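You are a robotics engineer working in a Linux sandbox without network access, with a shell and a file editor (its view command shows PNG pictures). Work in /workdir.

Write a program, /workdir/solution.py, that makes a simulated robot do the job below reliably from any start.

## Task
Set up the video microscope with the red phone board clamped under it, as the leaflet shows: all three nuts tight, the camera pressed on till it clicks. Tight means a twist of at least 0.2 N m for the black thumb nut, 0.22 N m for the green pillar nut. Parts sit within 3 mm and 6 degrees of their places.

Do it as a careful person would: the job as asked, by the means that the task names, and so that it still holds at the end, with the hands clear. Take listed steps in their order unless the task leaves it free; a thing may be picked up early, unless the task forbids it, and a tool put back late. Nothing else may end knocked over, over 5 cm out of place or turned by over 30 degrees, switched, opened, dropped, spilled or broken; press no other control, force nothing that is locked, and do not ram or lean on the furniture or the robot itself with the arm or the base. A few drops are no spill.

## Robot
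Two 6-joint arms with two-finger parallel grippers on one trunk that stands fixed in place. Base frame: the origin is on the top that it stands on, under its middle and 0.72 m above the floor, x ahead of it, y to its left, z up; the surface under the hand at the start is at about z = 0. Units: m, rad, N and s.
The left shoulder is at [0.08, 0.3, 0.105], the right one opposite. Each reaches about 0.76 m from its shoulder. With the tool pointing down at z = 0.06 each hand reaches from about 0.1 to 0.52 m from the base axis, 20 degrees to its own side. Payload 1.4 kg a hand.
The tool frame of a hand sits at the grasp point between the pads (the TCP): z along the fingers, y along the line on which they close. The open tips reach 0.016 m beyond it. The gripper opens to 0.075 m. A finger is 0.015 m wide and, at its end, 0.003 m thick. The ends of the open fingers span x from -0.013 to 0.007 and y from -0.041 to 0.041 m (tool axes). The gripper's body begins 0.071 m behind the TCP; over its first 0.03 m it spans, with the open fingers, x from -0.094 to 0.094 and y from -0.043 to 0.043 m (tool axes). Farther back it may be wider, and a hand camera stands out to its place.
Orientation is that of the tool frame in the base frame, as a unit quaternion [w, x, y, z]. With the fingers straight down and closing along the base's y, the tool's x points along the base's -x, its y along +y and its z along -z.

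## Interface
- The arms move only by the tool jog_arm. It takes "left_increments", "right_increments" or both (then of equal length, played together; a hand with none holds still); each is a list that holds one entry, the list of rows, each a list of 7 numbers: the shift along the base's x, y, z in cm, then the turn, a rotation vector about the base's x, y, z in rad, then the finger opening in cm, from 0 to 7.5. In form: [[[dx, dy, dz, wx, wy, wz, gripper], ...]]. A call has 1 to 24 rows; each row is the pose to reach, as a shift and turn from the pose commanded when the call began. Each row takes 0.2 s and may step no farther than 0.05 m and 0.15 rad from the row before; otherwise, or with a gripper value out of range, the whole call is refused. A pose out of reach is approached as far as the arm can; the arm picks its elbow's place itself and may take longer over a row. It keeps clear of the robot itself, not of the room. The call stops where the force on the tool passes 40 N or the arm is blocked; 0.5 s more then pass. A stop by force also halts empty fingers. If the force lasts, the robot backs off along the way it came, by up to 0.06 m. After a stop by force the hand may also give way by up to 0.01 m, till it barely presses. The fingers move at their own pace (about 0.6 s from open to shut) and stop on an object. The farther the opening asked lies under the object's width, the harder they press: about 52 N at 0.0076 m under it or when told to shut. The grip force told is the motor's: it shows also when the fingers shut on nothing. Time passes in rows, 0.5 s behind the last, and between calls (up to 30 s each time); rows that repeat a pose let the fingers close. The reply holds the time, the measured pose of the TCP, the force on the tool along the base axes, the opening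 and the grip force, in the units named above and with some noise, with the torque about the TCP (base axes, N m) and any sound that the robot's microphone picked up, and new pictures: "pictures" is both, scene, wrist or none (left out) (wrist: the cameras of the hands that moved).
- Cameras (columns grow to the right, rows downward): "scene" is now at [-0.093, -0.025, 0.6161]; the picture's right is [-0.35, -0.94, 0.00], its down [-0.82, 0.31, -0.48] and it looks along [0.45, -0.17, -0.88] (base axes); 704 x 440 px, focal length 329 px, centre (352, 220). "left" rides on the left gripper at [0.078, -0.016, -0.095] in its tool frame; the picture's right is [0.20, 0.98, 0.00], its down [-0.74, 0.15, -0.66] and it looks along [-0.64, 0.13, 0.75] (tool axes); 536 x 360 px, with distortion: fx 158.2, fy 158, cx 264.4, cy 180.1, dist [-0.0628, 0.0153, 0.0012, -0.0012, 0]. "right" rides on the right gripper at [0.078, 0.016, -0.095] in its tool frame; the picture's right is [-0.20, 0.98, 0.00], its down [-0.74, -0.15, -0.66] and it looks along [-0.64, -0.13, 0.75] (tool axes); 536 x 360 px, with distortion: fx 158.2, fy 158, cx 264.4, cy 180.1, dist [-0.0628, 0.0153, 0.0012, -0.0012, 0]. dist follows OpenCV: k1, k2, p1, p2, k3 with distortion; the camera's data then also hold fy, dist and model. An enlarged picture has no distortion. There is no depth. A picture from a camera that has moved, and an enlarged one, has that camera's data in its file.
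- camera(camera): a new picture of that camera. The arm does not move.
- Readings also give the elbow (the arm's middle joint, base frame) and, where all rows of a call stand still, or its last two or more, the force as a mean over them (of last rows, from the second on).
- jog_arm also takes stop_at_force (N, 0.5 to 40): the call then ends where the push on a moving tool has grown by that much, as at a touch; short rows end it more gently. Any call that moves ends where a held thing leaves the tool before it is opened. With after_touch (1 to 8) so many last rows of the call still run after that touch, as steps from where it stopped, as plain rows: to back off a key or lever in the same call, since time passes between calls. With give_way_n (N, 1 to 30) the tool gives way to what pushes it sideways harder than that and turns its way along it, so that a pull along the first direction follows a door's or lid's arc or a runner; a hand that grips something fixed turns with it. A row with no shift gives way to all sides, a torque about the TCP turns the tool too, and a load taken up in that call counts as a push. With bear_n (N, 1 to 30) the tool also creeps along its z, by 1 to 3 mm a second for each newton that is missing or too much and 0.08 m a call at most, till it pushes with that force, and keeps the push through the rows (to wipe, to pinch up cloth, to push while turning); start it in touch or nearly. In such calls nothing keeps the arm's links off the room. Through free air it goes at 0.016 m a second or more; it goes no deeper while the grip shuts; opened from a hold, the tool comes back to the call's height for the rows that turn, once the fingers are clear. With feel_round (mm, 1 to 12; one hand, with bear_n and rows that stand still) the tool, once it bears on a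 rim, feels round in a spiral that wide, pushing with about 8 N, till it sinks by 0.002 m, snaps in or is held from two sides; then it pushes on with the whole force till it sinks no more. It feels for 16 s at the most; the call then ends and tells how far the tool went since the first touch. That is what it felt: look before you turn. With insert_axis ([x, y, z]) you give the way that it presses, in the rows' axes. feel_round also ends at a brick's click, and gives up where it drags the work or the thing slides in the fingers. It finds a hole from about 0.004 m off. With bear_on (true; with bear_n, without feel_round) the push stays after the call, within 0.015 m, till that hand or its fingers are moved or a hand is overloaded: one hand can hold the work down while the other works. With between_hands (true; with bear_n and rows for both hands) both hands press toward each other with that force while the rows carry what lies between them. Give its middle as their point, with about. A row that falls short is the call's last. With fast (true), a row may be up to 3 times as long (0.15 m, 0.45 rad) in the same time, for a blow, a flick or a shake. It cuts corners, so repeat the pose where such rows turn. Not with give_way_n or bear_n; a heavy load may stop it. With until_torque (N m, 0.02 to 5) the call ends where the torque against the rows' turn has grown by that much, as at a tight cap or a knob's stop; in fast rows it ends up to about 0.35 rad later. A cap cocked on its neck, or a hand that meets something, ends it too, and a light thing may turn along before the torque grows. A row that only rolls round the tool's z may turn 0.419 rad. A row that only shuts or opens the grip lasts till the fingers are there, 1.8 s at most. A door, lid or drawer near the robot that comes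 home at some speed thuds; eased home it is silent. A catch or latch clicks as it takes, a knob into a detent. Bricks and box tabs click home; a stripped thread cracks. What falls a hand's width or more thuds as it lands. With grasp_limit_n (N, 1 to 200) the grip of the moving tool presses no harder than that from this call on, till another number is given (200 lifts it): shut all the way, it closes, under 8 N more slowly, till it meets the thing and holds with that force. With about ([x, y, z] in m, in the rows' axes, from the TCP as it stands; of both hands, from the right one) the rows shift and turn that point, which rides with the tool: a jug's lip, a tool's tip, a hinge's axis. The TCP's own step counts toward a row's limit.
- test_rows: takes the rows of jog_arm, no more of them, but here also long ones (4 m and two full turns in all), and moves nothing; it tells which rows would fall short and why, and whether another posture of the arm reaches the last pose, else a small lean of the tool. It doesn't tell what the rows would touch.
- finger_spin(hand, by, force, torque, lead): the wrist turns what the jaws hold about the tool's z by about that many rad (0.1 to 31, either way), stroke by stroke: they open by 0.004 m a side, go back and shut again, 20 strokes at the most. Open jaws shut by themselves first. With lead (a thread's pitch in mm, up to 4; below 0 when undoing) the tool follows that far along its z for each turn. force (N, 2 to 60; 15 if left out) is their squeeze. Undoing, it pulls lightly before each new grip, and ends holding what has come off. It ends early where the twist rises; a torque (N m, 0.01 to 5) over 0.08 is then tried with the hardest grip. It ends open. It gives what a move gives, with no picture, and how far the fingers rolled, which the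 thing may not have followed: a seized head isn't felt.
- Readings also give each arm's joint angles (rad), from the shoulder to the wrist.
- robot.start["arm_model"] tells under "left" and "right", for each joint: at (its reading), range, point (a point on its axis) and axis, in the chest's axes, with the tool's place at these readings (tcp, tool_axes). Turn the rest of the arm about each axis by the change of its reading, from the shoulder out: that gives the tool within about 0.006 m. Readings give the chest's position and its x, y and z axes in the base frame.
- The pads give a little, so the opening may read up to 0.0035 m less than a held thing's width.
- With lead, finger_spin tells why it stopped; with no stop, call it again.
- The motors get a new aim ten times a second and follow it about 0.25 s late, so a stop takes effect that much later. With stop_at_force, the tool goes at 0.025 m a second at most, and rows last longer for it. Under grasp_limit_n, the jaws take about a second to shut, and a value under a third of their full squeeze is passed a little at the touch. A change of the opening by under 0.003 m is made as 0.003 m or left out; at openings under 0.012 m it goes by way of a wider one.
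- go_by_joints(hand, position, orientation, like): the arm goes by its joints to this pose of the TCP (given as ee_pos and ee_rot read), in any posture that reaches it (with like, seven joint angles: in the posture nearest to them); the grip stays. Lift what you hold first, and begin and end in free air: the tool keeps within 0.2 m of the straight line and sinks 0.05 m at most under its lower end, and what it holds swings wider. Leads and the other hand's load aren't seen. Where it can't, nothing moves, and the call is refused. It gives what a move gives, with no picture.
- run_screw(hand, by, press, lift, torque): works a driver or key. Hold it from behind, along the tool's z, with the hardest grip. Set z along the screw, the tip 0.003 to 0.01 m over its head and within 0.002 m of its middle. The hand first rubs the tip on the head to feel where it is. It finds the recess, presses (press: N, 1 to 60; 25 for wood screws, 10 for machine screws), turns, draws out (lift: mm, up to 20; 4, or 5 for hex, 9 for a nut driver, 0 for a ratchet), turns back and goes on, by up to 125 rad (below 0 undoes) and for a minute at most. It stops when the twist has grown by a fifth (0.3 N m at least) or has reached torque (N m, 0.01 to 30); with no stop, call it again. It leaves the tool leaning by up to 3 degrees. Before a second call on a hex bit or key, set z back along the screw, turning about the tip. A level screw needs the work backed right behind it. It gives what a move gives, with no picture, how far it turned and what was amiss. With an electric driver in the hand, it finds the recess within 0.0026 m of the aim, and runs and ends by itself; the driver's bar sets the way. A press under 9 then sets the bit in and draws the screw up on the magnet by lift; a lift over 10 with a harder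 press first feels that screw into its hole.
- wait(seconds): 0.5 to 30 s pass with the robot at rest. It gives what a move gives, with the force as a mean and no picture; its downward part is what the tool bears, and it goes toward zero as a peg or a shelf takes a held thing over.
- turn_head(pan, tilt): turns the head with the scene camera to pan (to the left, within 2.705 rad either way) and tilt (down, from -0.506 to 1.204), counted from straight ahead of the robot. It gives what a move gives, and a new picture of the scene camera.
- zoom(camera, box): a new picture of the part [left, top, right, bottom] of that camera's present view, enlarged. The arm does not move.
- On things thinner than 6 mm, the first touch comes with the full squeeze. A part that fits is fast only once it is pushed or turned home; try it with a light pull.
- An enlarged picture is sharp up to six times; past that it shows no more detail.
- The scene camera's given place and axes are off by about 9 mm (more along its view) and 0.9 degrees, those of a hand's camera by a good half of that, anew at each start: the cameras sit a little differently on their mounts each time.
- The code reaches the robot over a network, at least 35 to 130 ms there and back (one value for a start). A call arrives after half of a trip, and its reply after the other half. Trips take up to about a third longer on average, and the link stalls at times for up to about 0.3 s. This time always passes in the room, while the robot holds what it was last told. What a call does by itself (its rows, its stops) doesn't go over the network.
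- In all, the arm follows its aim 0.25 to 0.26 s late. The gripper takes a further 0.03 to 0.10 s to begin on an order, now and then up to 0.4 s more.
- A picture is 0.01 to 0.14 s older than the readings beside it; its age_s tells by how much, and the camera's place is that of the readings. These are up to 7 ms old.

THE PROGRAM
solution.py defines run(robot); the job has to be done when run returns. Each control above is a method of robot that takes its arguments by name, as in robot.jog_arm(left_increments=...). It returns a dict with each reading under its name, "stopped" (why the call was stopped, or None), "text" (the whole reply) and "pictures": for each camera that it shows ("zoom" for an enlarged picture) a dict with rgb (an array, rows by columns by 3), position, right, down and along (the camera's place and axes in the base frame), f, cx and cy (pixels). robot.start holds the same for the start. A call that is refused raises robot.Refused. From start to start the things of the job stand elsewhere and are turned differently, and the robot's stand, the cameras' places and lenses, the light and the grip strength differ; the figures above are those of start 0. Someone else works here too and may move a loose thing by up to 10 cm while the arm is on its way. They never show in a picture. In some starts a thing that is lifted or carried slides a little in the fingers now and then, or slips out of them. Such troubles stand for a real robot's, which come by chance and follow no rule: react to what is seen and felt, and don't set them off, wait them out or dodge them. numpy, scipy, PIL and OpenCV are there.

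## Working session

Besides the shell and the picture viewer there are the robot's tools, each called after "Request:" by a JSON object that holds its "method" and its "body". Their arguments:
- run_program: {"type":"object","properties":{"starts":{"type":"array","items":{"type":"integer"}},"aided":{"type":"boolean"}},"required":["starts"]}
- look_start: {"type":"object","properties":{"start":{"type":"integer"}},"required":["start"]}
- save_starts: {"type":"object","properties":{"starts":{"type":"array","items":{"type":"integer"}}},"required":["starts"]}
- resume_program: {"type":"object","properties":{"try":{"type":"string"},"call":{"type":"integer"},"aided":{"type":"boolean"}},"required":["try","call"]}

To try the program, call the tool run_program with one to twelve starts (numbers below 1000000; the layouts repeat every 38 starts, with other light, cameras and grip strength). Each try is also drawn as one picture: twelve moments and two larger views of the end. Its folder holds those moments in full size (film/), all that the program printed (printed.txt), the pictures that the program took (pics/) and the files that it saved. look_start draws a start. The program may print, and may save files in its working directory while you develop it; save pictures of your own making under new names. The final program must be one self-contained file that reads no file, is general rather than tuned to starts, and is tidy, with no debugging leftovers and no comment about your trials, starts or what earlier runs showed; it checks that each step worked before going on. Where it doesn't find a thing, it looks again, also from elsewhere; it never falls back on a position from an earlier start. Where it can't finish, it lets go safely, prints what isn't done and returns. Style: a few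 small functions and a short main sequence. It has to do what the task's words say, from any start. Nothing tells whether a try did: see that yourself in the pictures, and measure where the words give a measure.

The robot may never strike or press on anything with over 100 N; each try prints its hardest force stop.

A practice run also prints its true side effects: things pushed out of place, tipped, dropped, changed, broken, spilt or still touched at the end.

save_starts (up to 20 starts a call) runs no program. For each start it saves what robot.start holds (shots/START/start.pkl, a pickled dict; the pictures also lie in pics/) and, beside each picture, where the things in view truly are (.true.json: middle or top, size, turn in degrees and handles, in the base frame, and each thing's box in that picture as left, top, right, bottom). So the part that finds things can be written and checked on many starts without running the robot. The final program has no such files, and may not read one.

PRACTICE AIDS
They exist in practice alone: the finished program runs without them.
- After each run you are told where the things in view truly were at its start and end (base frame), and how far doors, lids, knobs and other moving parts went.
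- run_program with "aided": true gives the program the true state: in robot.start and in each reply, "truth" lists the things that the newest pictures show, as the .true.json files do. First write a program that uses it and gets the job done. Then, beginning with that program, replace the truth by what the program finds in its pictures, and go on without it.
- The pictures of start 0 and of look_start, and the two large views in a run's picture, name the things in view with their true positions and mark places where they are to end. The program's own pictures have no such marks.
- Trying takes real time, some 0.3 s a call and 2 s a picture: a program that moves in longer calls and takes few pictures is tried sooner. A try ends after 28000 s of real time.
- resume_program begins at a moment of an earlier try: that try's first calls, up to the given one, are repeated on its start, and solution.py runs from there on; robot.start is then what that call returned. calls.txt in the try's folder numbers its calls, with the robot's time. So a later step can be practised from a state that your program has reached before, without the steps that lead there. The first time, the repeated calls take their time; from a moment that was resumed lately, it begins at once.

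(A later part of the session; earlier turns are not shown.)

Request:
{"method": "run_program", "body": {"starts": [150,96,38,39,40,41,43,46,47,50]}}

```text
start 150: the program ran to its end; ended at 1806 s after 961 calls; force stops 0; side effects: none; picture: runs/054_start150/film.png
truly, at the start (base frame, m): teal board cradle middle [0.139, -0.197, 0.004], turned -91.0 degrees; red phone board middle [0.482, -0.121, 0.01], turned -106.0 degrees; gold board clamp middle [0.342, -0.001, 0.004], turned 72.0 degrees; gold board clamp middle [0.4, -0.106, 0.004], turned -89.0 degrees; long black spacer middle [0.452, 0.007, 0.028], turned 122.0 degrees; short orange spacer middle [0.556, -0.145, 0.01], turned 3.0 degrees; white ring lamp middle [0.288, -0.436, 0.011], turned -85.0 degrees; grey focus arm middle [0.297, -0.527, 0.02], turned -96.0 degrees; black zoom lens middle [0.128, -0.6, 0.043], turned 103.0 degrees; black monitor bracket middle [0.261, -0.629, 0.012], turned -2.0 degrees; thick silver washer middle [0.418, -0.502, 0.003], turned -161.0 degrees; small white monitor middle [0.627, -0.208, 0.043], turned -70.0 degrees; black thumb nut middle [0.089, -0.089, 0.008], turned 146.0 degrees; blue microscope camera middle [0.435, -0.425, 0.02], turned -3.0 degrees; green pillar nut middle [0.535, -0.21, 0.008], turned -108.0 degrees; gold pressure bar middle [0.375, 0.36, 0.005], turned -90.0 degrees
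truly, at the end (base frame, m): teal board cradle middle [0.277, -0.285, 0.02], turned -90.0 degrees; red phone board middle [0.277, -0.285, 0.023], turned -90.0 degrees; gold board clamp middle [0.277, -0.22, 0.026], turned 90.0 degrees; gold board clamp middle [0.278, -0.35, 0.026], turned -89.0 degrees; long black spacer middle [0.36, -0.285, 0.044], turned 90.0 degrees; short orange spacer middle [0.36, -0.285, 0.103], turned 0.0 degrees; white ring lamp middle [0.312, -0.285, 0.081], turned -90.0 degrees; grey focus arm middle [0.313, -0.285, 0.132], turned -90.0 degrees; black zoom lens middle [0.277, -0.285, 0.137], turned 178.0 degrees; black monitor bracket middle [0.361, -0.349, 0.165], turned -90.0 degrees; thick silver washer middle [0.361, -0.284, 0.18], turned -160.0 degrees; small white monitor middle [0.36, -0.37, 0.197], turned -90.0 degrees; black thumb nut middle [0.277, -0.351, 0.038], turned -42.0 degrees; black thumb nut middle [0.277, -0.219, 0.038], turned -173.0 degrees; blue microscope camera middle [0.276, -0.285, 0.19], turned 69.0 degrees; green pillar nut middle [0.36, -0.285, 0.19], turned 98.0 degrees

start 96: the program ran to its end; ended at 2069 s after 1044 calls; force stops 0; side effects: none; picture: runs/054_start96/film.png
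truly, at the start (base frame, m): teal board cradle middle [0.321, 0.159, 0.004], turned -164.0 degrees; red phone board middle [0.333, 0.054, 0.01], turned -84.0 degrees; gold board clamp middle [0.539, 0.198, 0.004], turned -79.0 degrees; gold board clamp middle [0.481, 0.198, 0.004], turned -109.0 degrees; long black spacer middle [0.175, -0.115, 0.028], turned 11.0 degrees; short orange spacer middle [0.525, -0.116, 0.01], turned 167.0 degrees; white ring lamp middle [0.264, -0.312, 0.011], turned -86.0 degrees; grey focus arm middle [0.459, -0.381, 0.02], turned 95.0 degrees; black zoom lens middle [0.481, -0.288, 0.043], turned -159.0 degrees; black monitor bracket middle [0.434, -0.509, 0.012], turned 53.0 degrees; thick silver washer middle [0.483, -0.059, 0.003], turned -14.0 degrees; small white monitor middle [0.52, 0.032, 0.043], turned -107.0 degrees; black thumb nut middle [0.441, 0.096, 0.008], turned 153.0 degrees; black thumb nut middle [0.487, -0.201, 0.008], turned -97.0 degrees; blue microscope camera middle [0.146, -0.279, 0.02], turned 172.0 degrees; green pillar nut middle [0.373, -0.306, 0.008], turned -135.0 degrees
truly, at the end (base frame, m): teal board cradle middle [0.277, -0.135, 0.02], turned 90.0 degrees; red phone board middle [0.277, -0.135, 0.023], turned -90.0 degrees; gold board clamp middle [0.276, -0.2, 0.026], turned -90.0 degrees; gold board clamp middle [0.277, -0.069, 0.026], turned 91.0 degrees; long black spacer middle [0.36, -0.135, 0.043], turned 0.0 degrees; short orange spacer middle [0.36, -0.135, 0.103], turned -180.0 degrees; white ring lamp middle [0.311, -0.135, 0.082], turned -90.0 degrees; grey focus arm middle [0.313, -0.135, 0.132], turned -90.0 degrees; black zoom lens middle [0.276, -0.136, 0.137], turned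 -127.0 degrees; black monitor bracket middle [0.36, -0.199, 0.164], turned -90.0 degrees; thick silver washer middle [0.36, -0.136, 0.179], turned 8.0 degrees; small white monitor middle [0.36, -0.219, 0.196], turned -90.0 degrees; black thumb nut middle [0.277, -0.201, 0.038], turned 146.0 degrees; black thumb nut middle [0.277, -0.069, 0.038], turned -53.0 degrees; blue microscope camera middle [0.276, -0.136, 0.19], turned 9.0 degrees; green pillar nut middle [0.36, -0.135, 0.189], turned -157.0 degrees

start 38: the program ran to its end; ended at 1849 s after 987 calls; force stops 0; side effects: none; picture: runs/054_start38/film.png
truly, at the start (base frame, m): teal board cradle middle [0.459, -0.101, 0.004], turned -153.0 degrees; red phone board middle [0.354, 0.078, 0.01], turned -87.0 degrees; gold board clamp middle [0.449, 0.059, 0.004], turned -140.0 degrees; gold board clamp middle [0.407, 0.166, 0.004], turned -5.0 degrees; long black spacer middle [0.272, 0.127, 0.028], turned 99.0 degrees; short orange spacer middle [0.06, 0.132, 0.01], turned -96.0 degrees; white ring lamp middle [0.134, -0.095, 0.011], turned 176.0 degrees; grey focus arm middle [0.205, -0.234, 0.02], turned -90.0 degrees; black zoom lens middle [0.475, -0.346, 0.043], turned -148.0 degrees; black monitor bracket middle [0.207, -0.359, 0.012], turned -4.0 degrees; thick silver washer middle [0.421, -0.223, 0.003], turned 121.0 degrees; small white monitor middle [0.532, 0.14, 0.043], turned -81.0 degrees; black thumb nut middle [0.202, 0.078, 0.008], turned -40.0 degrees; black thumb nut middle [0.11, 0.125, 0.008], turned 57.0 degrees; blue microscope camera middle [0.35, -0.321, 0.02], turned -67.0 degrees; red thumb nut middle [0.39, 0.345, 0.008], turned -90.0 degrees
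truly, at the end (base frame, m): teal board cradle middle [0.276, -0.086, 0.02], turned -90.0 degrees; red phone board middle [0.276, -0.086, 0.023], turned -90.0 degrees; gold board clamp middle [0.277, -0.151, 0.026], turned -90.0 degrees; gold board clamp middle [0.277, -0.02, 0.026], turned 90.0 degrees; long black spacer middle [0.36, -0.085, 0.043], turned 1.0 degrees; white ring lamp middle [0.311, -0.085, 0.082], turned -90.0 degrees; grey focus arm middle [0.313, -0.086, 0.133], turned -89.0 degrees; black zoom lens middle [0.276, -0.086, 0.137], turned -102.0 degrees; black monitor bracket middle [0.361, -0.149, 0.165], turned -89.0 degrees; thick silver washer middle [0.36, -0.085, 0.179], turned -44.0 degrees; small white monitor middle [0.361, -0.169, 0.197], turned -89.0 degrees; black thumb nut middle [0.277, -0.151, 0.038], turned -6.0 degrees; black thumb nut middle [0.276, -0.019, 0.038], turned 140.0 degrees; blue microscope camera middle [0.276, -0.086, 0.19], turned -8.0 degrees; green pillar nut middle [0.36, -0.085, 0.189], turned -59.0 degrees

start 39: the program ran to its end; ended at 1895 s after 993 calls; force stops 0; side effects: none; picture: runs/054_start39/film.png
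truly, at the start (base frame, m): teal board cradle middle [0.452, -0.403, 0.004], turned -176.0 degrees; red phone board middle [0.318, -0.167, 0.01], turned -110.0 degrees; gold board clamp middle [0.126, -0.103, 0.004], turned 113.0 degrees; gold board clamp middle [0.334, -0.021, 0.004], turned -34.0 degrees; long black spacer middle [0.657, -0.174, 0.028], turned 71.0 degrees; short orange spacer middle [0.52, -0.244, 0.01], turned 152.0 degrees; white ring lamp middle [0.395, -0.536, 0.011], turned -88.0 degrees; grey focus arm middle [0.292, -0.636, 0.02], turned -89.0 degrees; black zoom lens middle [0.246, -0.71, 0.043], turned 54.0 degrees; black monitor bracket middle [0.128, -0.461, 0.012], turned 78.0 degrees; thick silver washer middle [0.323, -0.757, 0.003], turned 152.0 degrees; small white monitor middle [0.421, -0.178, 0.043], turned -92.0 degrees; black thumb nut middle [0.102, -0.186, 0.008], turned 118.0 degrees; black thumb nut middle [0.231, -0.18, 0.008], turned -85.0 degrees; blue microscope camera middle [0.404, -0.762, 0.02], turned -95.0 degrees; green pillar nut middle [0.408, -0.641, 0.008], turned 118.0 degrees
truly, at the end (base frame, m): teal board cradle middle [0.277, -0.385, 0.02], turned 90.0 degrees; red phone board middle [0.278, -0.385, 0.023], turned -90.0 degrees; gold board clamp middle [0.278, -0.319, 0.026], turned 90.0 degrees; gold board clamp middle [0.278, -0.451, 0.026], turned -90.0 degrees; long black spacer middle [0.36, -0.385, 0.043], turned 89.0 degrees; short orange spacer middle [0.36, -0.385, 0.103], turned 89.0 degrees; white ring lamp middle [0.312, -0.385, 0.082], turned -90.0 degrees; grey focus arm middle [0.313, -0.384, 0.132], turned -91.0 degrees; black zoom lens middle [0.277, -0.384, 0.137], turned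 102.0 degrees; black monitor bracket middle [0.359, -0.449, 0.164], turned -91.0 degrees; thick silver washer middle [0.361, -0.385, 0.179], turned -175.0 degrees; small white monitor middle [0.359, -0.469, 0.196], turned -91.0 degrees; black thumb nut middle [0.277, -0.319, 0.038], turned -173.0 degrees; black thumb nut middle [0.277, -0.451, 0.038], turned -141.0 degrees; blue microscope camera middle [0.277, -0.384, 0.19], turned -63.0 degrees; green pillar nut middle [0.36, -0.385, 0.189], turned 57.0 degrees

start 40: the program ran to its end; ended at 2302 s after 1167 calls; force stops 0; side effects: none; picture: runs/054_start40/film.png
truly, at the start (base frame, m): teal board cradle middle [0.435, 0.07, 0.004], turned -80.0 degrees; red phone board middle [0.339, 0.079, 0.01], turned -88.0 degrees; gold board clamp middle [0.255, 0.052, 0.004], turned 66.0 degrees; gold board clamp middle [0.239, 0.147, 0.004], turned 92.0 degrees; long black spacer middle [0.173, 0.203, 0.028], turned -18.0 degrees; short orange spacer middle [0.432, -0.091, 0.01], turned 176.0 degrees; white ring lamp middle [0.392, -0.519, 0.011], turned -158.0 degrees; grey focus arm middle [0.232, -0.336, 0.02], turned -142.0 degrees; black zoom lens middle [0.603, -0.022, 0.043], turned -57.0 degrees; black monitor bracket middle [0.184, -0.498, 0.012], turned -52.0 degrees; thick silver washer middle [0.354, -0.37, 0.003], turned 11.0 degrees; small white monitor middle [0.529, 0.098, 0.043], turned -98.0 degrees; black thumb nut middle [0.59, 0.129, 0.008], turned -84.0 degrees; black thumb nut middle [0.524, -0.039, 0.008], turned -174.0 degrees; blue microscope camera middle [0.591, -0.153, 0.02], turned 60.0 degrees; green pillar nut middle [0.44, -0.193, 0.008], turned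 7.0 degrees
truly, at the end (base frame, m): teal board cradle middle [0.276, -0.135, 0.02], turned -90.0 degrees; red phone board middle [0.276, -0.135, 0.023], turned -90.0 degrees; gold board clamp middle [0.277, -0.07, 0.026], turned 92.0 degrees; gold board clamp middle [0.277, -0.201, 0.026], turned -90.0 degrees; long black spacer middle [0.359, -0.135, 0.043], turned -91.0 degrees; short orange spacer middle [0.359, -0.135, 0.103], turned -180.0 degrees; white ring lamp middle [0.311, -0.136, 0.082], turned -90.0 degrees; grey focus arm middle [0.313, -0.135, 0.132], turned -90.0 degrees; black zoom lens middle [0.276, -0.135, 0.137], turned -49.0 degrees; black monitor bracket middle [0.359, -0.199, 0.164], turned -90.0 degrees; thick silver washer middle [0.36, -0.135, 0.179], turned 94.0 degrees; small white monitor middle [0.359, -0.22, 0.196], turned -91.0 degrees; black thumb nut middle [0.277, -0.201, 0.038], turned -95.0 degrees; black thumb nut middle [0.277, -0.069, 0.038], turned -170.0 degrees; blue microscope camera middle [0.276, -0.135, 0.19], turned 129.0 degrees; green pillar nut middle [0.36, -0.135, 0.189], turned -134.0 degrees

start 41: the program ran to its end; ended at 2128 s after 1072 calls; force stops 0; side effects: none; picture: runs/054_start41/film.png
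truly, at the start (base frame, m): teal board cradle middle [0.152, 0.154, 0.004], turned 60.0 degrees; red phone board middle [0.444, 0.111, 0.01], turned -100.0 degrees; gold board clamp middle [0.163, -0.039, 0.004], turned 15.0 degrees; gold board clamp middle [0.167, 0.038, 0.004], turned -80.0 degrees; long black spacer middle [0.303, 0.232, 0.028], turned -64.0 degrees; short orange spacer middle [0.459, 0.253, 0.01], turned -35.0 degrees; white ring lamp middle [0.312, -0.235, 0.011], turned -90.0 degrees; grey focus arm middle [0.434, -0.439, 0.02], turned 99.0 degrees; black zoom lens middle [0.347, -0.317, 0.043], turned 166.0 degrees; black monitor bracket middle [0.218, -0.419, 0.012], turned -51.0 degrees; thick silver washer middle [0.129, -0.245, 0.003], turned -83.0 degrees; small white monitor middle [0.563, 0.016, 0.043], turned -120.0 degrees; black thumb nut middle [0.461, -0.007, 0.008], turned -79.0 degrees; black thumb nut middle [0.593, -0.09, 0.008], turned -147.0 degrees; blue microscope camera middle [0.473, -0.095, 0.02], turned -22.0 degrees; green pillar nut middle [0.429, -0.314, 0.008], turned -133.0 degrees
truly, at the end (base frame, m): teal board cradle middle [0.277, -0.084, 0.02], turned 90.0 degrees; red phone board middle [0.277, -0.085, 0.023], turned -90.0 degrees; gold board clamp middle [0.276, -0.151, 0.026], turned -89.0 degrees; gold board clamp middle [0.277, -0.02, 0.026], turned 90.0 degrees; white ring lamp middle [0.311, -0.085, 0.082], turned -90.0 degrees; grey focus arm middle [0.313, -0.085, 0.132], turned -90.0 degrees; black zoom lens middle [0.276, -0.085, 0.137], turned -151.0 degrees; black monitor bracket middle [0.359, -0.149, 0.164], turned -91.0 degrees; thick silver washer middle [0.36, -0.085, 0.179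], turned 141.0 degrees; small white monitor middle [0.359, -0.169, 0.196], turned -91.0 degrees; black thumb nut middle [0.277, -0.019, 0.038], turned -57.0 degrees; black thumb nut middle [0.277, -0.151, 0.038], turned -54.0 degrees; blue microscope camera middle [0.276, -0.085, 0.19], turned -37.0 degrees; green pillar nut middle [0.36, -0.085, 0.189], turned -94.0 degrees

start 43: the program ran to its end; ended at 2150 s after 1140 calls; force stops 0; side effects: none; picture: runs/054_start43/film.png
truly, at the start (base frame, m): teal board cradle middle [0.151, 0.079, 0.004], turned -55.0 degrees; red phone board middle [0.293, 0.02, 0.01], turned -102.0 degrees; gold board clamp middle [0.339, 0.182, 0.004], turned 18.0 degrees; gold board clamp middle [0.268, 0.16, 0.004], turned 65.0 degrees; long black spacer middle [0.364, -0.037, 0.028], turned -120.0 degrees; short orange spacer middle [-0.014, -0.19, 0.01], turned -55.0 degrees; white ring lamp middle [0.284, -0.355, 0.011], turned -93.0 degrees; grey focus arm middle [0.107, -0.444, 0.02], turned -66.0 degrees; black zoom lens middle [0.239, -0.494, 0.043], turned -62.0 degrees; black monitor bracket middle [0.046, -0.559, 0.012], turned -177.0 degrees; thick silver washer middle [0.386, -0.229, 0.003], turned -61.0 degrees; small white monitor middle [0.419, 0.057, 0.043], turned -51.0 degrees; black thumb nut middle [0.351, -0.174, 0.008], turned -51.0 degrees; black thumb nut middle [0.003, -0.078, 0.008], turned 157.0 degrees; blue microscope camera middle [0.394, -0.47, 0.02], turned -133.0 degrees; green pillar nut middle [0.28, -0.607, 0.008], turned 27.0 degrees
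truly, at the end (base frame, m): teal board cradle middle [0.177, -0.185, 0.02], turned -90.0 degrees; red phone board middle [0.177, -0.185, 0.023], turned -90.0 degrees; gold board clamp middle [0.177, -0.25, 0.026], turned -90.0 degrees; gold board clamp middle [0.177, -0.119, 0.026], turned 90.0 degrees; long black spacer middle [0.26, -0.186, 0.043], turned 180.0 degrees; short orange spacer middle [0.26, -0.186, 0.103], turned 90.0 degrees; white ring lamp middle [0.212, -0.185, 0.082], turned -90.0 degrees; grey focus arm middle [0.213, -0.185, 0.132], turned -91.0 degrees; black zoom lens middle [0.177, -0.185, 0.137], turned 17.0 degrees; black monitor bracket middle [0.259, -0.249, 0.164], turned -91.0 degrees; thick silver washer middle [0.261, -0.185, 0.179], turned -93.0 degrees; small white monitor middle [0.259, -0.27, 0.196], turned -91.0 degrees; black thumb nut middle [0.178, -0.119, 0.038], turned -15.0 degrees; black thumb nut middle [0.177, -0.251, 0.038], turned 39.0 degrees; blue microscope camera middle [0.177, -0.185, 0.19], turned -61.0 degrees; green pillar nut middle [0.26, -0.185, 0.189], turned -50.0 degrees

start 46: the program ran to its end; ended at 1998 s after 1096 calls; force stops 0; side effects: none; picture: runs/054_start46/film.png
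truly, at the start (base frame, m): teal board cradle middle [0.435, -0.022, 0.004], turned 82.0 degrees; red phone board middle [0.343, 0.107, 0.01], turned -93.0 degrees; gold board clamp middle [0.611, 0.158, 0.004], turned 170.0 degrees; gold board clamp middle [0.208, 0.109, 0.004], turned -48.0 degrees; long black spacer middle [0.41, 0.082, 0.028], turned 127.0 degrees; short orange spacer middle [0.492, -0.187, 0.01], turned -159.0 degrees; white ring lamp middle [0.363, -0.239, 0.011], turned -87.0 degrees; grey focus arm middle [0.285, -0.318, 0.02], turned -87.0 degrees; black zoom lens middle [0.526, -0.073, 0.043], turned 147.0 degrees; black monitor bracket middle [0.327, -0.43, 0.012], turned -169.0 degrees; thick silver washer middle [0.603, 0.092, 0.003], turned 43.0 degrees; small white monitor middle [0.534, 0.098, 0.043], turned -95.0 degrees; black thumb nut middle [0.14, 0.152, 0.008], turned 176.0 degrees; black thumb nut middle [0.384, 0.23, 0.008], turned 109.0 degrees; blue microscope camera middle [0.412, -0.347, 0.02], turned -76.0 degrees; green pillar nut middle [0.423, -0.146, 0.008], turned 108.0 degrees
truly, at the end (base frame, m): teal board cradle middle [0.277, -0.085, 0.02], turned 90.0 degrees; red phone board middle [0.277, -0.085, 0.023], turned -90.0 degrees; gold board clamp middle [0.277, -0.151, 0.026], turned -90.0 degrees; gold board clamp middle [0.278, -0.019, 0.026], turned 90.0 degrees; long black spacer middle [0.36, -0.085, 0.043], turned 90.0 degrees; short orange spacer middle [0.36, -0.085, 0.103], turned 180.0 degrees; white ring lamp middle [0.311, -0.085, 0.082], turned -90.0 degrees; grey focus arm middle [0.313, -0.085, 0.132], turned -91.0 degrees; black zoom lens middle [0.277, -0.084, 0.137], turned 131.0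 degrees; black monitor bracket middle [0.359, -0.149, 0.164], turned -91.0 degrees; thick silver washer middle [0.36, -0.085, 0.179], turned 4.0 degrees; small white monitor middle [0.359, -0.169, 0.196], turned -91.0 degrees; black thumb nut middle [0.277, -0.019, 0.038], turned 78.0 degrees; black thumb nut middle [0.277, -0.151, 0.038], turned 108.0 degrees; blue microscope camera middle [0.277, -0.084, 0.19], turned -30.0 degrees; green pillar nut middle [0.36, -0.085, 0.189], turned -53.0 degrees

start 47: the program ran to its end; ended at 1996 s after 1044 calls; force stops 0; side effects: none; picture: runs/054_start47/film.png
truly, at the start (base frame, m): teal board cradle middle [0.468, -0.009, 0.004], turned -37.0 degrees; red phone board middle [0.306, 0.141, 0.01], turned -61.0 degrees; gold board clamp middle [0.332, 0.272, 0.004], turned 118.0 degrees; gold board clamp middle [0.21, 0.062, 0.004], turned 48.0 degrees; long black spacer middle [0.066, 0.164, 0.028], turned 148.0 degrees; short orange spacer middle [0.587, 0.029, 0.01], turned 42.0 degrees; white ring lamp middle [0.461, -0.217, 0.011], turned -3.0 degrees; grey focus arm middle [0.263, -0.315, 0.02], turned -82.0 degrees; black zoom lens middle [0.359, -0.405, 0.043], turned 23.0 degrees; black monitor bracket middle [0.237, -0.502, 0.012], turned -89.0 degrees; thick silver washer middle [0.365, -0.251, 0.003], turned 118.0 degrees; small white monitor middle [0.53, 0.12, 0.043], turned -61.0 degrees; black thumb nut middle [0.421, 0.107, 0.008], turned 2.0 degrees; black thumb nut middle [0.052, 0.103, 0.008], turned -128.0 degrees; blue microscope camera middle [0.413, -0.491, 0.02], turned 25.0 degrees; green pillar nut middle [0.184, -0.231, 0.008], turned -100.0 degrees
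truly, at the end (base frame, m): teal board cradle middle [0.277, -0.086, 0.02], turned -90.0 degrees; red phone board middle [0.277, -0.086, 0.023], turned -90.0 degrees; gold board clamp middle [0.277, -0.15, 0.026], turned -90.0 degrees; gold board clamp middle [0.277, -0.019, 0.026], turned 90.0 degrees; short orange spacer middle [0.36, -0.085, 0.103], turned 0.0 degrees; white ring lamp middle [0.311, -0.085, 0.082], turned -90.0 degrees; grey focus arm middle [0.313, -0.085, 0.132], turned -91.0 degrees; black zoom lens middle [0.276, -0.084, 0.137], turned 79.0 degrees; black monitor bracket middle [0.359, -0.149, 0.164], turned -91.0 degrees; thick silver washer middle [0.36, -0.085, 0.179], turned 139.0 degrees; small white monitor middle [0.359, -0.169, 0.196], turned -90.0 degrees; black thumb nut middle [0.277, -0.151, 0.038], turned 51.0 degrees; black thumb nut middle [0.276, -0.019, 0.038], turned 174.0 degrees; blue microscope camera middle [0.276, -0.085, 0.19], turned 102.0 degrees; green pillar nut middle [0.36, -0.085, 0.189], turned -96.0 degrees

start 50: the program ran to its end; ended at 2008 s after 1045 calls; force stops 0; side effects: none; picture: runs/054_start50/film.png
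truly, at the start (base frame, m): teal board cradle middle [0.664, 0.112, 0.004], turned 5.0 degrees; red phone board middle [0.294, 0.223, 0.01], turned -114.0 degrees; gold board clamp middle [0.363, 0.276, 0.004], turned 104.0 degrees; gold board clamp middle [0.556, 0.224, 0.004], turned 95.0 degrees; long black spacer middle [0.185, 0.219, 0.028], turned 127.0 degrees; short orange spacer middle [0.223, 0.314, 0.01], turned 16.0 degrees; white ring lamp middle [0.478, 0.065, 0.011], turned -153.0 degrees; grey focus arm middle [0.237, -0.177, 0.02], turned 61.0 degrees; black zoom lens middle [0.422, -0.238, 0.043], turned 103.0 degrees; black monitor bracket middle [0.271, -0.278, 0.012], turned 2.0 degrees; thick silver washer middle [0.437, -0.059, 0.003], turned 17.0 degrees; small white monitor middle [0.469, 0.22, 0.043], turned -109.0 degrees; black thumb nut middle [0.093, 0.011, 0.008], turned 119.0 degrees; black thumb nut middle [0.119, 0.108, 0.008], turned 158.0 degrees; blue microscope camera middle [0.364, -0.402, 0.02], turned 117.0 degrees; green pillar nut middle [0.578, -0.017, 0.008], turned 115.0 degrees
truly, at the end (base frame, m): teal board cradle middle [0.277, 0.015, 0.02], turned -90.0 degrees; red phone board middle [0.277, 0.015, 0.023], turned -90.0 degrees; gold board clamp middle [0.277, 0.081, 0.026], turned 90.0 degrees; gold board clamp middle [0.277, -0.051, 0.026], turned -89.0 degrees; long black spacer middle [0.36, 0.015, 0.043], turned 90.0 degrees; short orange spacer middle [0.36, 0.015, 0.103], turned 0.0 degrees; white ring lamp middle [0.311, 0.015, 0.082], turned -90.0 degrees; grey focus arm middle [0.313, 0.015, 0.132], turned -90.0 degrees; black zoom lens middle [0.277, 0.015, 0.137], turned 151.0 degrees;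 black monitor bracket middle [0.359, -0.049, 0.164], turned -91.0 degrees; thick silver washer middle [0.361, 0.015, 0.179], turned -22.0 degrees; small white monitor middle [0.359, -0.069, 0.196], turned -90.0 degrees; black thumb nut middle [0.277, -0.051, 0.038], turned 56.0 degrees; black thumb nut middle [0.277, 0.081, 0.038], turned 178.0 degrees; blue microscope camera middle [0.277, 0.015, 0.19], turned -161.0 degrees; green pillar nut middle [0.36, 0.015, 0.189], turned 18.0 degrees
```

```bash
cd /workdir; python3 dev/sum.py 054 | cut -c1-1500
```

```text
054_start38 STAND [276. -85.] 0  |cradl r0t10 
  board@94 l0t10 BAD (0.2 -0.2 0.7) ok  |clamp l1t30  |clamp r0t20  |thumb r0t0 
  thumb@350 r0t30 ok taps2 
  long@440 l0t62 !446 the long spacer is not where it was in [fetch, make_sure] SEARCH long spacer FOUND long spacer [328. 224.   0.] up 1.00 views 1 
  long@449 r0t62 !455 the long spacer is not where it was in [fetch, make_sure] 
  long@455 r0t62 far#336r(-3.7 -5.6 3.6 ) !457 the long spacer is not where it was in [fetch, make_sure] 
  long@457 r0t40d72 far#337r(8.8 4.5 -2.0 ) !459 the long spacer is not where it was in [fetch, make_sure] 
  long@459 r0t62 rock ok 
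  lamp@518 l0t58 far#385l(0.1 -0.2 -0.6 ) ok  |orang r0t56  |focus r0t20  |brack r2t-10  |washe r0t-20  |green r0t30  |lens r0t45  |camer r0t20 
  monit@951 l0t62 ok (0.7 -0.4 -1.9) DONE cpu 336 23:14:00 1848s
054_start39 STAND [ 280. -385.] 0 
  cradl@56 r0t20s14 STOP !64 the fingers did not shut on the teal cradle in [fetch, take_hold] 
  cradl@65 r0t20s14 STOP 
  cradl@83 r0t0 !105 the teal cradle slipped out of the fingers in [deliver, carry, settle, settle, glide, send, send] ok  |board r0t-10  |clamp r0t10  |clamp r0t0 
  thumb@252 r0t0 ok taps2  |thumb r0t0 
  long@442 r0t62 rock ok 
  lamp@505 r0t20d60 fell58 ok 
  orang@548 r0t20d36 fell34 ok  |focus r0t40 
  brack@637 r2t-10 rock ok  |washe r0t20  |green r0t30  |lens r0t45  |camer r0t40 
  monit@926 r0t0 STOP 
  monit@948 r5t40 ok (0.2 0.3 -2.0) DONE cpu 349 23:17:19 1894s
054_start40 MISSING ['right thumb nut'] SEARCH right thumb nut FOUND right thumb nut [590. 130.  -0.] up 1.00 views 10 STAND [ 276. -137.] 0  |cradl l0t20  |board l0t20  |clamp r0t0  |clamp r0t10 
  thumb@278 r0t30 !284 the left thumb nut is not where it was in [fetch, make_sure] SEARCH left thumb nut FOUND left thumb nut [611. -89.  -0.] up 1.00 views 1  |thumb r0t45 
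  monit@377 r2t56 STOP  |thumb l0t40 
  long@500 l0t0 STOP 
  long@518 l0t62 rock ok  |lamp r4t30 
  orang@628 l0t56 rock ok  |focus r0t40 
  brack@722 r0t-20 !737 the monitor bracket slipped out of the fingers in [deliver, carry, travel, swing, swing, send, send] SEARCH monitor bracket FOUND monitor bracket [ 253. -380.   -0.] up 1.00 views 2 
  brack@744 r0t20 STOP 
  brack@762 l0t58 !768 the monitor bracket is not where it was in [fetch, make_sure] 
  brack@768 rw30t30 lean 
  brack@773 l0t45 SEARCH monitor bracket FOUND monitor bracket [415.  11.  -0.] up 1.00 views 1 
  brack@781 l0t58 !784 the monitor bracket is not where it was in [fetch, make_sure] 
  brack@784 lw21t-58s14 lean heard804:thud SEARCH monitor bracket FOUND monitor bracket [422. 102.  24.] up -1.00 views 1 
  brack@812 lw30t30 lean heard831:thud SEARCH monitor bracket FOUND monitor bracket [466. -29.  13.] up 0.99 views 1 
  brack@834 l0t58 !837 the monitor bracket is not where it was in [fetch, make_sure] SEARCH monitor bracket FOUND monitor bracket [452.   3.   0.] up 1.00 views 1  |brack l1t56  |washe r0t40  |green r0t45 
  lens@1022 r0t45 far#573r(1.4 0.4 -16.8 ) ok  |camer r0t40 
  monit@1122 l1t70 far#679s(0.5 -2.4 -1.7 ) ok (-0.2 -0.3 -1.8) DONE cpu 500 23:22:52 2302s
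054_start41 MISSING ['right gold clamp', 'blue camera'] SEARCH right gold clamp FOUND right gold clamp [162. -36.  -0.] up 1.00 views 5 SEARCH blue camera FOUND blue camera [471. -94.  -0.] up 1.00 views 1 STAND [276. -82.] 0 
  cradl@92 l0t-10 STOP 
  cradl@110 l0t10 ok taps4 
  board@154 l0t0 BAD (-0.1 -0.1 1.0) BAD (0.0 -0.3 0.7) ok  |clamp l1t-20 
  clamp@287 l0t20 rock ok taps4  |thumb l0t30  |thumb r0t30 
  long@508 r0t62 rock ok  |lamp r3t30 
  orang@624 l0t45d12 fell11 ok 
  focus@669 r0t0 STOP  |focus r0t40 
  washe@737 r0t-30 STOP  |brack r1t-20  |washe r0t40  |green r0t30  |lens r0t45  |camer r0t20 
  monit@1026 r3t40 ok (0.2 -0.3 -1.8) DONE cpu 376 23:19:05 2128s
054_start43 MISSING ['focus arm', 'monitor bracket'] SEARCH focus arm FOUND focus arm [ 151. -421.    0.] up 1.00 views 7 SEARCH monitor bracket FOUND monitor bracket [ 114. -556.   -0.] up 1.00 views 6 STAND [ 177. -184.] 1  |cradl r0t0 
  board@170 r0t0 !180 the fingers did not shut on the red phone board in [fetch, take_hold]  |board r0t40  |clamp l0t10 
  clamp@274 l0t0 STOP 
  clamp@294 r0t20 !299 the right gold clamp is not where it was in [fetch, make_sure] SEARCH right gold clamp FOUND right gold clamp [103.  13.  -0.] up 1.00 views 2  |clamp r0t-10  |thumb r0t0 
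  thumb@436 r0t40 STOP 
  thumb@456 r0t10 ok taps2 
  long@565 l0t62 rock ok 
  lamp@620 r0t30d48 fell46 ok 
  orang@663 r0t-20 STOP 
  orang@684 l0t45d12 fell12 ok  |focus r0t30  |brack r0t30 
  washe@813 l0t40 ok taps2 (-0.8 0.6 1.5) 
  green@848 r0t30 rock !890 the green nut does not go down in [deliver, slide, slide]  |green l0t53 
  lens@1000 r0t40 ok taps2  |camer r0t40 
  monit@1100 l4t56 far#672s(0.1 5.6 -1.7 ) far#691s(1.1 0.1 -1.6 ) ok (-0.1 0.1 -1.6) DONE cpu 377 23:21:11 2150s
054_start46 MISSING ['right gold clamp', 'washer'] SEARCH right gold clamp FOUND right gold clamp [615. 158.  -0.] up 1.00 views 11 SEARCH washer FOUND washer [606.  89.  -0.] up 1.00 views 9 STAND [280. -87.] 0  |cradl r0t10  |board l0t30  |clamp r0t0 
  clamp@300 l0t30 STOP  |clamp r0t20  |thumb l0t0  |thumb l0t30 
  long@550 l0t62 !555 the long spacer is not where it was in [fetch, make_sure] SEARCH long spacer FOUND long spacer [459.   4.  -0.] up 1.00 views 2 
  long@563 l0t40d72 rock fell67 ok 
  lamp@612 r0t58 rock ok 
  orang@666 r0t30d36 fell34 ok  |focus r0t40  |brack r0t30 
  washe@797 l0t30 STOP  |washe r0t30 
  green@866 r0t53 ok (0.7 -0.8 -1.4)  |lens l0t45  |camer r0t40 
  monit@1050 l0t62 ok (0.9 0.3 -1.7) DONE cpu 328 23:16:39 1998s
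054_start47 STAND [276. -83.] 0  |cradl l0t20  |board l0t10 
  clamp@149 r0t0 ok taps5 
  clamp@211 l1t-10 ok taps2  |thumb r0t0  |thumb r0t30 
  long@442 l0t0s-26 STOP !449 a pose was out of reach in [fetch, settle, settle, glide, send, send] 
  long@449 l1t0s-26 STOP 
  long@467 r0t62 rock ok  |lamp r0t58 
  orang@586 r0t56s14 STOP 
  orang@608 r0t30d36 fell36 ok  |focus r0t30 
  brack@694 r0t0 STOP  |brack l0t58  |washe r0t50  |green r0t30 
  lens@903 r0t45 rock ok  |camer r0t20 
  monit@1006 l0t62 far#671s(0.9 -3.8 0.3 ) ok (-0.0 -0.1 -1.6) DONE cpu 368 23:17:11 1996s
054_start50 MISSING ['right gold clamp'] SEARCH right gold clamp FOUND right gold clamp [558. 225.  -0.] up 1.00 views 4 STAND [279.  14.] 0 
  cradl@78 l0t45 STOP !83 the teal cradle is not where it was in [fetch, make_sure] SEARCH teal cradle FOUND teal cradle [600. 124.   0.] up 1.00 views 2 
  cradl@91 l0t30 STOP  |cradl r0t0  |board l0t0  |clamp l0t20 
  clamp@244 l0t0 rock ok  |thumb r0t10  |thumb l0t0 
  long@472 l0t30d72 fell69 ok 
  lamp@522 l0t30d48 fell46 ok 
  orang@565 l0t30d36 fell34 ok 
  focus@607 r0t0 STOP  |focus l0t40 
  brack@673 r1t0 STOP  |brack l1t40  |washe r0t40 
  green@777 l0t40 ok (1.3 -0.6 -0.7)  |lens r0t45  |camer r0t40 
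  monit@979 l0t0 STOP 
  monit@999 r3t30 ok (0.4 -0.3 -2.1) DONE cpu 398 23:18:51 2008s
054_start96 STAND [ 281. -132.] 0  |cradl l0t20 
  board@87 r0t0 far#70l(6.1 -4.4 -5.0 ) ok 
  clamp@146 l0t0 rock ok  |clamp l0t30  |thumb r0t0  |thumb r0t30 
  long@409 l0t62 rock ok 
  lamp@476 r0t20d60 fell60 ok 
  orang@517 r0t20d36 far#372l(11.5 -11.8 -4.0 ) far#380r(13.9 -13.0 -4.6 ) fell37 ok taps3 
  focus@573 r0t0 STOP  |focus r0t20 
  green@639 r0t0 STOP 
  brack@659 r0t30 far#453l(2.5 0.9 3.5 ) ok  |washe r0t30 
  green@750 r0t30 far#569r(-0.3 -0.6 0.8 ) ok  |lens r0t40 
  camer@895 r0t-40 STOP 
  camer@918 r0t20 ok taps2 
  monit@969 r3t40 STOP 
  monit@989 l4t58 ok taps2 DONE cpu 435 23:20:40 2069s
054_start150 MISSING ['right thumb nut'] SEARCH right thumb nut FOUND right thumb nut [ 420. -303.   -0.] up 1.00 views 1 STAND [ 281. -283.] 0  |cradl r0t-30  |board r0t30  |clamp r0t0  |clamp r0t10  |thumb r0t0  |thumb r0t-10 
  long@405 r0t62 rock ok 
  lamp@471 r0t20d60 fell61 ok 
  orang@514 r0t45d12 fell10 ok  |focus r0t40  |brack r4t20 
  washe@655 r0t20 rock !695 the washer does not go down in [deliver, slide, slide] ok  |green r0t30  |lens r0t45  |camer r0t20 
  monit@893 l1t70s14 STOP 
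  monit@916 r5t30 ok (0.2 -0.0 -1.6) DONE cpu 292 23:13:32 1806s
```

```bash
cd /workdir; for s in 150 38 46 50; do echo == $s; grep -B4 "SCREW_DOWN" runs/054_start$s/dbg.txt | cut -c1-170; grep -B2 "PRESS_ON" runs/054_start$s/dbg.txt | cut -c1-170; done; sed -n 1,82p dev/exp/dbg.py | cut -c1-260
```

```text
== 150
[303 567s] TEXT jog_arm ['stopped in row 4 (right hand): the torque grew by the amount asked; the commanded pose is now the measured one']
[304 569s]     screw_down: off (1.5 -1.5 3.7 | -0.4 0.2 90.6) aim [0.  0.  0.1] F [ 0.73 -0.33  0.47] T [0.04 0.23 0.08] w 23.8
[306 571s] TEXT jog_arm ['stopped in row 3 (right hand): the torque grew by the amount asked; the commanded pose is now the measured one']
[307 573s]     screw_down: off (-0.5 1.1 2.6 | 0.3 0.0 1.2) aim [0.  0.  0.1] F [-0.11  0.48  0.08] T [ 0.04 -0.27  0.01] w 23.2
[307 573s]    SCREW_DOWN 49 drop 0
--
[393 831s] TEXT jog_arm ['stopped in row 4 (right hand): the torque grew by the amount asked; the commanded pose is now the measured one']
[394 832s]     screw_down: off (-2.0 0.1 5.0 | 0.0 0.9 -19.3) aim [0. 0. 0.] F [ 0.34 -0.03  0.32] T [ 0.26  0.07 -0.1 ] w 23.0
[396 835s] TEXT jog_arm ['stopped in row 4 (right hand): the torque grew by the amount asked; the commanded pose is now the measured one']
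[397 836s]     screw_down: off (0.6 0.0 3.2 | 0.0 -0.1 -0.8) aim [ 0.  -0.1  0. ] F [0.02 0.13 0.26] T [-0.02  0.01 -0.05] w 23.0
[397 836s]    SCREW_DOWN 49 drop 0
--
[786 1536s] TEXT jog_arm ['stopped in row 4 (right hand): the torque grew by the amount asked; the commanded pose is now the measured one']
[787 1538s]     screw_down: off (-0.9 -0.4 4.1 | 0.6 1.0 0.3) aim [ 0.6 -1.2 -0.3] F [-1.54  0.88 -0.09] T [-0.24 -0.45 -0.11] w 30.7
[789 1541s] TEXT jog_arm ['stopped in row 4 (right hand): the torque grew by the amount asked; the commanded pose is now the measured one']
[790 1542s]     screw_down: off (3.0 1.5 2.7 | -0.0 -0.5 -1.5) aim [ 0.6 -1.  -0.4] F [ 0.38  0.29 -0.18] T [ 0.08  0.13 -0.06] w 30.7
[790 1542s]    SCREW_DOWN 53 drop 0
[885 1674s] TEXT jog_arm ['heard: snap']
[885 1674s]     press_on: off (-3.9 0.3 -7.1 | 0.2 0.8 0.0) aim [-33.   -2.2 -32. ] F [-0.3 -0.2 22.1] T [ 0.07  0.1  -0.02] w 42.8
[885 1674s]    PRESS_ON 11 drop 0
== 38
[338 613s] TEXT jog_arm ['stopped in row 4 (right hand): the torque grew by the amount asked; the commanded pose is now the measured one']
[339 614s]     screw_down: off (-0.2 2.0 4.0 | 0.6 0.4 98.1) aim [ 0.1 -0.1 -0. ] F [0.15 0.04 0.65] T [0.08 0.14 0.12] w 23.5
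[341 617s] TEXT jog_arm ['stopped in row 3 (right hand): the torque grew by the amount asked; the commanded pose is now the measured one']
[342 618s]     screw_down: off (-0.2 -0.5 1.9 | -0.1 0.0 -1.5) aim [-0.2  0.1  0.1] F [0.   0.47 0.55] T [ 0.04 -0.07 -0.03] w 23.0
[342 618s]    SCREW_DOWN 49 drop 0
--
[428 855s] TEXT jog_arm ['stopped in row 4 (right hand): the torque grew by the amount asked; the commanded pose is now the measured one']
[429 857s]     screw_down: off (-0.8 2.3 3.5 | -0.0 0.7 0.6) aim [ 1.  -1.2 -0.5] F [-0.7  -0.33 -0.11] T [ 0.   -0.03 -0.01] w 23.0
[431 860s] TEXT jog_arm ['stopped in row 4 (right hand): the torque grew by the amount asked; the commanded pose is now the measured one']
[432 862s]     screw_down: off (0.6 -1.1 2.8 | -0.0 -0.0 -0.3) aim [ 1.  -1.3 -0.5] F [-0.33 -0.21  0.13] T [ 0.02 -0.02 -0.07] w 23.0
[432 862s]    SCREW_DOWN 45 drop 0
--
[839 1604s] TEXT jog_arm ['stopped in row 4 (right hand): the torque grew by the amount asked; the commanded pose is now the measured one']
[840 1605s]     screw_down: off (1.4 1.0 4.2 | 0.9 -0.2 62.1) aim [-1.6  0.4 -1.2] F [ 0.62  0.14 -0.07] T [ 0.01  0.18 -0.06] w 32.3
[842 1608s] TEXT jog_arm ['stopped in row 4 (right hand): the torque grew by the amount asked; the commanded pose is now the measured one']
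[843 1610s]     screw_down: off (-0.4 0.0 4.1 | -0.9 0.4 -3.5) aim [-1.7  0.4 -1.1] F [ 0.06  0.01 -0.11] T [0.05 0.22 0.  ] w 32.3
[843 1610s]    SCREW_DOWN 58 drop 0
[943 1750s] TEXT jog_arm ['heard: snap']
[943 1750s]     press_on: off (-2.7 -3.2 -9.5 | -0.8 0.9 0.2) aim [-27.6 -27.3 -47.6] F [-1.9  0.  22.7] T [-0.19 -0.2  -0.01] w 42.8
[943 1750s]    PRESS_ON 12 drop 0
== 46
[447 784s] TEXT jog_arm ['stopped in row 4 (left hand): the torque grew by the amount asked; the commanded pose is now the measured one']
[448 785s]     screw_down: off (-0.8 -2.8 3.3 | 0.3 -0.3 24.2) aim [-0.1 -0.  -0.2] F [-0.17  0.76  0.14] T [ 0.01  0.04 -0.02] w 24.6
[450 788s] TEXT jog_arm ['stopped in row 3 (left hand): the torque grew by the amount asked; the commanded pose is now the measured one']
[451 789s]     screw_down: off (0.1 0.5 3.3 | 0.0 -0.3 1.4) aim [ 0.   0.2 -0.1] F [ 0.26  0.46 -0.43] T [-0.02  0.11 -0.01] w 24.4
[451 789s]    SCREW_DOWN 57 drop 0
--
[540 1033s] TEXT jog_arm ['stopped in row 4 (left hand): the torque grew by the amount asked; the commanded pose is now the measured one']
[541 1034s]     screw_down: off (2.5 -0.1 3.0 | 0.2 -0.6 1.4) aim [-1.   1.7 -2.5] F [-0.19  0.45 -0.39] T [-0.01 -0.03 -0.04] w 22.8
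[543 1037s] TEXT jog_arm ['stopped in row 4 (left hand): the torque grew by the amount asked; the commanded pose is now the measured one']
[544 1039s]     screw_down: off (-1.2 -0.1 3.8 | 0.2 0.3 -0.9) aim [-1.1  1.7 -2.7] F [-0.25  0.69 -0.5 ] T [-0.03 -0.02  0.  ] w 22.8
[544 1039s]    SCREW_DOWN 57 drop 0
--
[950 1778s] TEXT jog_arm ['stopped in row 3 (right hand): the torque grew by the amount asked; the commanded pose is now the measured one']
[951 1780s]     screw_down: off (0.7 1.9 3.5 | -0.2 0.1 31.8) aim [ 0.6 -1.2 -0.1] F [-0.66 -0.31  0.25] T [ 0.02 -0.06  0.02] w 32.8
[953 1782s] TEXT jog_arm ['stopped in row 4 (right hand): the torque grew by the amount asked; the commanded pose is now the measured one']
[954 1784s]     screw_down: off (0.0 -0.2 5.2 | 0.4 -0.5 -4.9) aim [ 0.9 -1.5 -0.1] F [-0.01  0.11 -0.11] T [-0.01  0.04  0.02] w 32.8
[954 1784s]    SCREW_DOWN 53 drop 0
[1042 1920s] TEXT jog_arm ['heard: snap']
[1042 1920s]     press_on: off (-2.0 -6.0 -10.5 | -1.4 0.3 -0.1) aim [-58.9 -52.7 -73.8] F [-1.1  0.3 25.5] T [-0.46 -0.19 -0.03] w 42.8
[1042 1920s]    PRESS_ON 11 drop 0
== 50
[370 725s] TEXT jog_arm ['stopped in row 4 (right hand): the torque grew by the amount asked; the commanded pose is now the measured one']
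[371 727s]     screw_down: off (2.1 -0.4 3.4 | -0.7 0.1 88.0) aim [ 0.4 -1.1 -0.7] F [0.24 1.16 0.44] T [-0.1   0.13 -0.05] w 23.4
[373 730s] TEXT jog_arm ['stopped in row 4 (right hand): the torque grew by the amount asked; the commanded pose is now the measured one']
[374 731s]     screw_down: off (-0.3 0.7 3.2 | 0.1 0.1 -2.3) aim [ 0.4 -1.1 -0.7] F [0.08 0.5  0.27] T [-0.05  0.09 -0.06] w 23.0
[374 731s]    SCREW_DOWN 49 drop 0
--
[460 966s] TEXT jog_arm ['stopped in row 4 (left hand): the torque grew by the amount asked; the commanded pose is now the measured one']
[461 967s]     screw_down: off (-0.8 -0.6 4.8 | 0.8 0.1 -15.4) aim [ 0.2 -0.1  0.2] F [0.98 0.11 0.56] T [-0.17  0.08 -0.01] w 24.3
[463 970s] TEXT jog_arm ['stopped in row 3 (left hand): the torque grew by the amount asked; the commanded pose is now the measured one']
[464 971s]     screw_down: off (-2.5 0.6 2.6 | -0.2 0.3 3.9) aim [ 0.2 -0.1  0.3] F [1.15 0.29 0.2 ] T [-0.41  0.31  0.14] w 23.4
[464 971s]    SCREW_DOWN 49 drop 0
--
[867 1705s] TEXT jog_arm ['stopped in row 4 (left hand): the torque grew by the amount asked; the commanded pose is now the measured one']
[868 1706s]     screw_down: off (-0.4 -0.3 3.3 | 0.7 -0.8 -42.1) aim [ 0.3  0.3 -1.6] F [-0.25 -0.25  0.02] T [-0.04  0.01  0.11] w 30.7
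[870 1709s] TEXT jog_arm ['stopped in row 4 (left hand): the torque grew by the amount asked; the commanded pose is now the measured one']
[871 1711s]     screw_down: off (0.7 -0.7 5.1 | -0.1 0.5 -0.1) aim [ 0.4  0.5 -1.9] F [-0.38  1.47 -0.09] T [-0.09  0.04  0.03] w 30.4
[871 1711s]    SCREW_DOWN 59 drop 0
[971 1852s] TEXT jog_arm ['heard: snap']
[971 1852s]     press_on: off (-2.6 -5.1 -13.5 | -1.1 0.3 -0.1) aim [-54.8 -82.  -94.2] F [-1.2 -1.  26.9] T [-0.17 -0.04  0.01] w 42.9
[971 1852s]    PRESS_ON 13 drop 0
# ---- development instrumentation
import re, pickle, time, base64, zlib, traceback, sys
np.set_printoptions(precision=2,suppress=True,linewidth=200)
class D: fits=[]; calls=0; log=open('dbg.txt','w'); n=0; pics=True; truth={}; t=0; bench=None; last=None
def L(*a): D.log.write(f'[{D.calls} {D.t:.0f}s] '+' '.join(map(str,a))+'\n'); D.log.flush()
class Spy:
    def __init__(s,r): s.__dict__['r']=r
    def __getattr__(s,k):
        f=getattr(s.r,k)
        if not callable(f) or k=='Refused': return f
        def g(**kw):
            o=f(**kw); D.calls+=1; D.t=o.get('time',D.t)
            if k!='zoom': D.last=o
            if D.t>globals().get('LIMIT',3000): raise RuntimeError('time limit')
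            for t in o.get('truth',[]):
                c=1000*np.array(t['centre']); old=D.truth.setdefault(t['name'],[])
                if old and min(norm(c-u) for u in old)>12 and not any(a.held and key_of(a.held)==TRUTH.get(t['name'],[0])[0] for a in (D.bench.arms if D.bench else [])): L('MOVED',t['name'],c.round(),t['foot_top_z'])
                if not old or min(norm(c-u) for u in old)>12: old.append(c)
            if k!='zoom':
                odd=[l for l in o['text'].split('\n') if l.strip() and not re.match(r'(left|right)_(ee_pos|ee_rot|ft_force|torque|width|grasp_force|joint angles|elbow|mean force)|chest|head|time|stops so far|truth|taken|(left|right) joints allow',l)]
                if odd: L('TEXT',k,odd)
            return o
        return g
def overlay(view,items,others=()):
    im=np.clip(view.rgb,0,255).astype('u1')[:,:,::-1].copy()
    for k,(shape,T) in enumerate(items):
        e=Edges(view,shape,T,[it for j,it in enumerate(items) if j!=k]+list(others))
        if len(e.local)==0: continue
        px,off,w=e.peaks(T,5); good=(w*np.exp(-0.5*(off/1.3)**2)).max(1)>0.3
        for u,g in zip(px,good): cv2.circle(im,(int(round(u[0])),int(round(u[1]))),1,(0,255,0) if g else (0,0,255),-1)
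    return im
def fmt(g): return '('+' '.join(f'{v:.1f}' for v in g[:3])+' | '+' '.join(f'{math.degrees(v):.1f}' for v in g[3:])+')'
_locate=locate
def locate(view,shape,T,cov,others):
    f=_locate(view,shape,T,cov,others); D.fits.append((f,T,cov,others)); del D.fits[:-2]; return f
_see=Bench.see
_learn=Bench.learn
def learn(self,camera,thing,fit): D.used=fit; return _learn(self,camera,thing,fit)
Bench.learn=learn
def see(self,view,camera,thing,*a,**k):
    D.fits=[]; D.used=None
    ok=_see(self,view,camera,thing,*a,**k); far=len(D.fits)>1 and D.used is D.fits[1][0]; f,T,cov,others=D.fits[far]; D.n+=1
    if far: L(f'FAR #{D.n}',camera.name[0],thing.name,f'{D.fits[0][0].score:.2f}/{D.fits[0][0].count} -> {f.score:.2f}/{f.count}',fmt(gap(T,f.T)))
    L(f'see#{D.n} {camera.name[0]} {thing.name}: {"ok" if ok else "NO"} sc {f.score:.2f} n {f.count} moved',fmt(gap(T,f.T)),'sd',fmt(np.sqrt(np.diag(cov))),f'px/mm {view.scale(thing.middle):.1f}')
    if ok and camera.name and thing.name!='fingers' and view.rgb.shape[1]<1000:
        nm=lambda sh: next((k for k,v in SHAPES.items() if v is sh),None) or ('fingers',sh.solids[0].corners[:,1].min()*2-6,1.5)
        with open('obs.pkl','ab') as fo: pickle.dump(dict(n=D.n,name=thing.name,shape=nm(thing.shape),cam=camera.name,jpg=cv2.imencode('.jpg',np.clip(view.rgb,0,255).astype('u1'),[1,95])[1],f=view.f,centre=view.centre,C=view.T,T=f.T,cov=cov,others=[(nm(sh),U) 
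    if D.pics:
        im=overlay(view,[(thing.shape,f.T)],others); cv2.putText(im,f'{D.n} {thing.name} {f.score:.2f}',(4,16),0,0.55,(255,0,255),2); cv2.imwrite(f's{D.n:04d}.jpg',im,[1,85])
    return ok
Bench.see=see
_find=Survey.find
def find(self,*a,**k):
    m,f=_find(self,*a,**k); L(f'  find merit {m:.2f}',f.T[:3,3].round() if f else None); return m,f
Survey.find=find
TRUTH={'teal board cradle':('cradle',90,(0,0)),'red phone board':('board',90,(0,0)),'gold board clamp':('clamp',-90,(0,-0.5)),'black thumb nut':('thumb',0,(0,0)),'green pillar nut':('green',0,(0,0)),
'thick silver washer':('washer',0,(0,0)),'long black spacer':('long',0,(0,0)),'short orange spacer':('orange',0,(0,0)),'white ring lamp':('lamp',90,(-48.5,0)),'grey focus arm':('focus',90,(-47,0)),
'black monitor bracket':('bracket',90,(0,-64)),'black zoom lens':('lens',0,(0,0)),'blue microscope camera':('camera',0,(0,0)),'small white monitor':('monitor',90,(0,0))}
def truth_pose(t):
    n,dy,m=TRUTH[t['name']]; R=rz(math.radians(t['yaw']+dy)); p=1000*np.array(t['centre'],float); p[2]=1000*t['foot_top_z'][0]
    return n,pose(p-R@[m[0],m[1],0],R)
def key_of(p): return next((k for k in ('holder','cradle','board','clamp','thumb','green','washer','long','orange','lamp','focus','bracket','lens','camera','monitor') if k in p.name),'')
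def compare(bench,things):
    tr=[truth_pose(t) for t in bench.robot.camera(camera='scene').get('truth',[]) if t['name'] in TRUTH]
    for p in things:
        c=[T for n,T in tr if n==key_of(p)]
        if c:
            T=min(c,key=lambda T:norm(T[:3,3]-p.T[:3,3])); e=gap(T,p.T); s=2*PI/p.symmetry; e[5]=(yaw_of(p.T)-yaw_of(T)+s/2)%s-s/2; e[3:5]=0
            L('TRUTH',p.name,'at',T[:3,3].round(),'err',fmt(e))
SHAPES={k:v for k,v in globals().items() if isinstance(v,Shape)}
def save(name,state):
    import io
    class P(pickle.Pickler):
        def persistent_id(s,o):
            if isinstance(o,Spy): return 'robot'
            if isinstance(o,Shape): return next((k for k,v in SHAPES.items() if v is o),'STAND')
            if isinstance(o,dict) and hasattr(o.get('rgb'),'shape'): return ('lens',{k:(v if k!='rgb' else v.shape) for k,v in o.items()})
            if isinstance(o,Survey): return ('none',)
            if isinstance(o,Clutter): return ('clutter',o.height.astype('u1'))
            if type(o).__module__==Bench.__module__ and False: return None
            if isinstance(o,type) and o.__module__==Bench.__module__: return ('class',o.__name__)
    f=io.BytesIO(); P(f,2).dump(state); open(f'ck_{name}_{D.calls}.z','wb').write(zlib.compress(f.getvalue())); L('CHECKPOINT',name,D.calls)
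```

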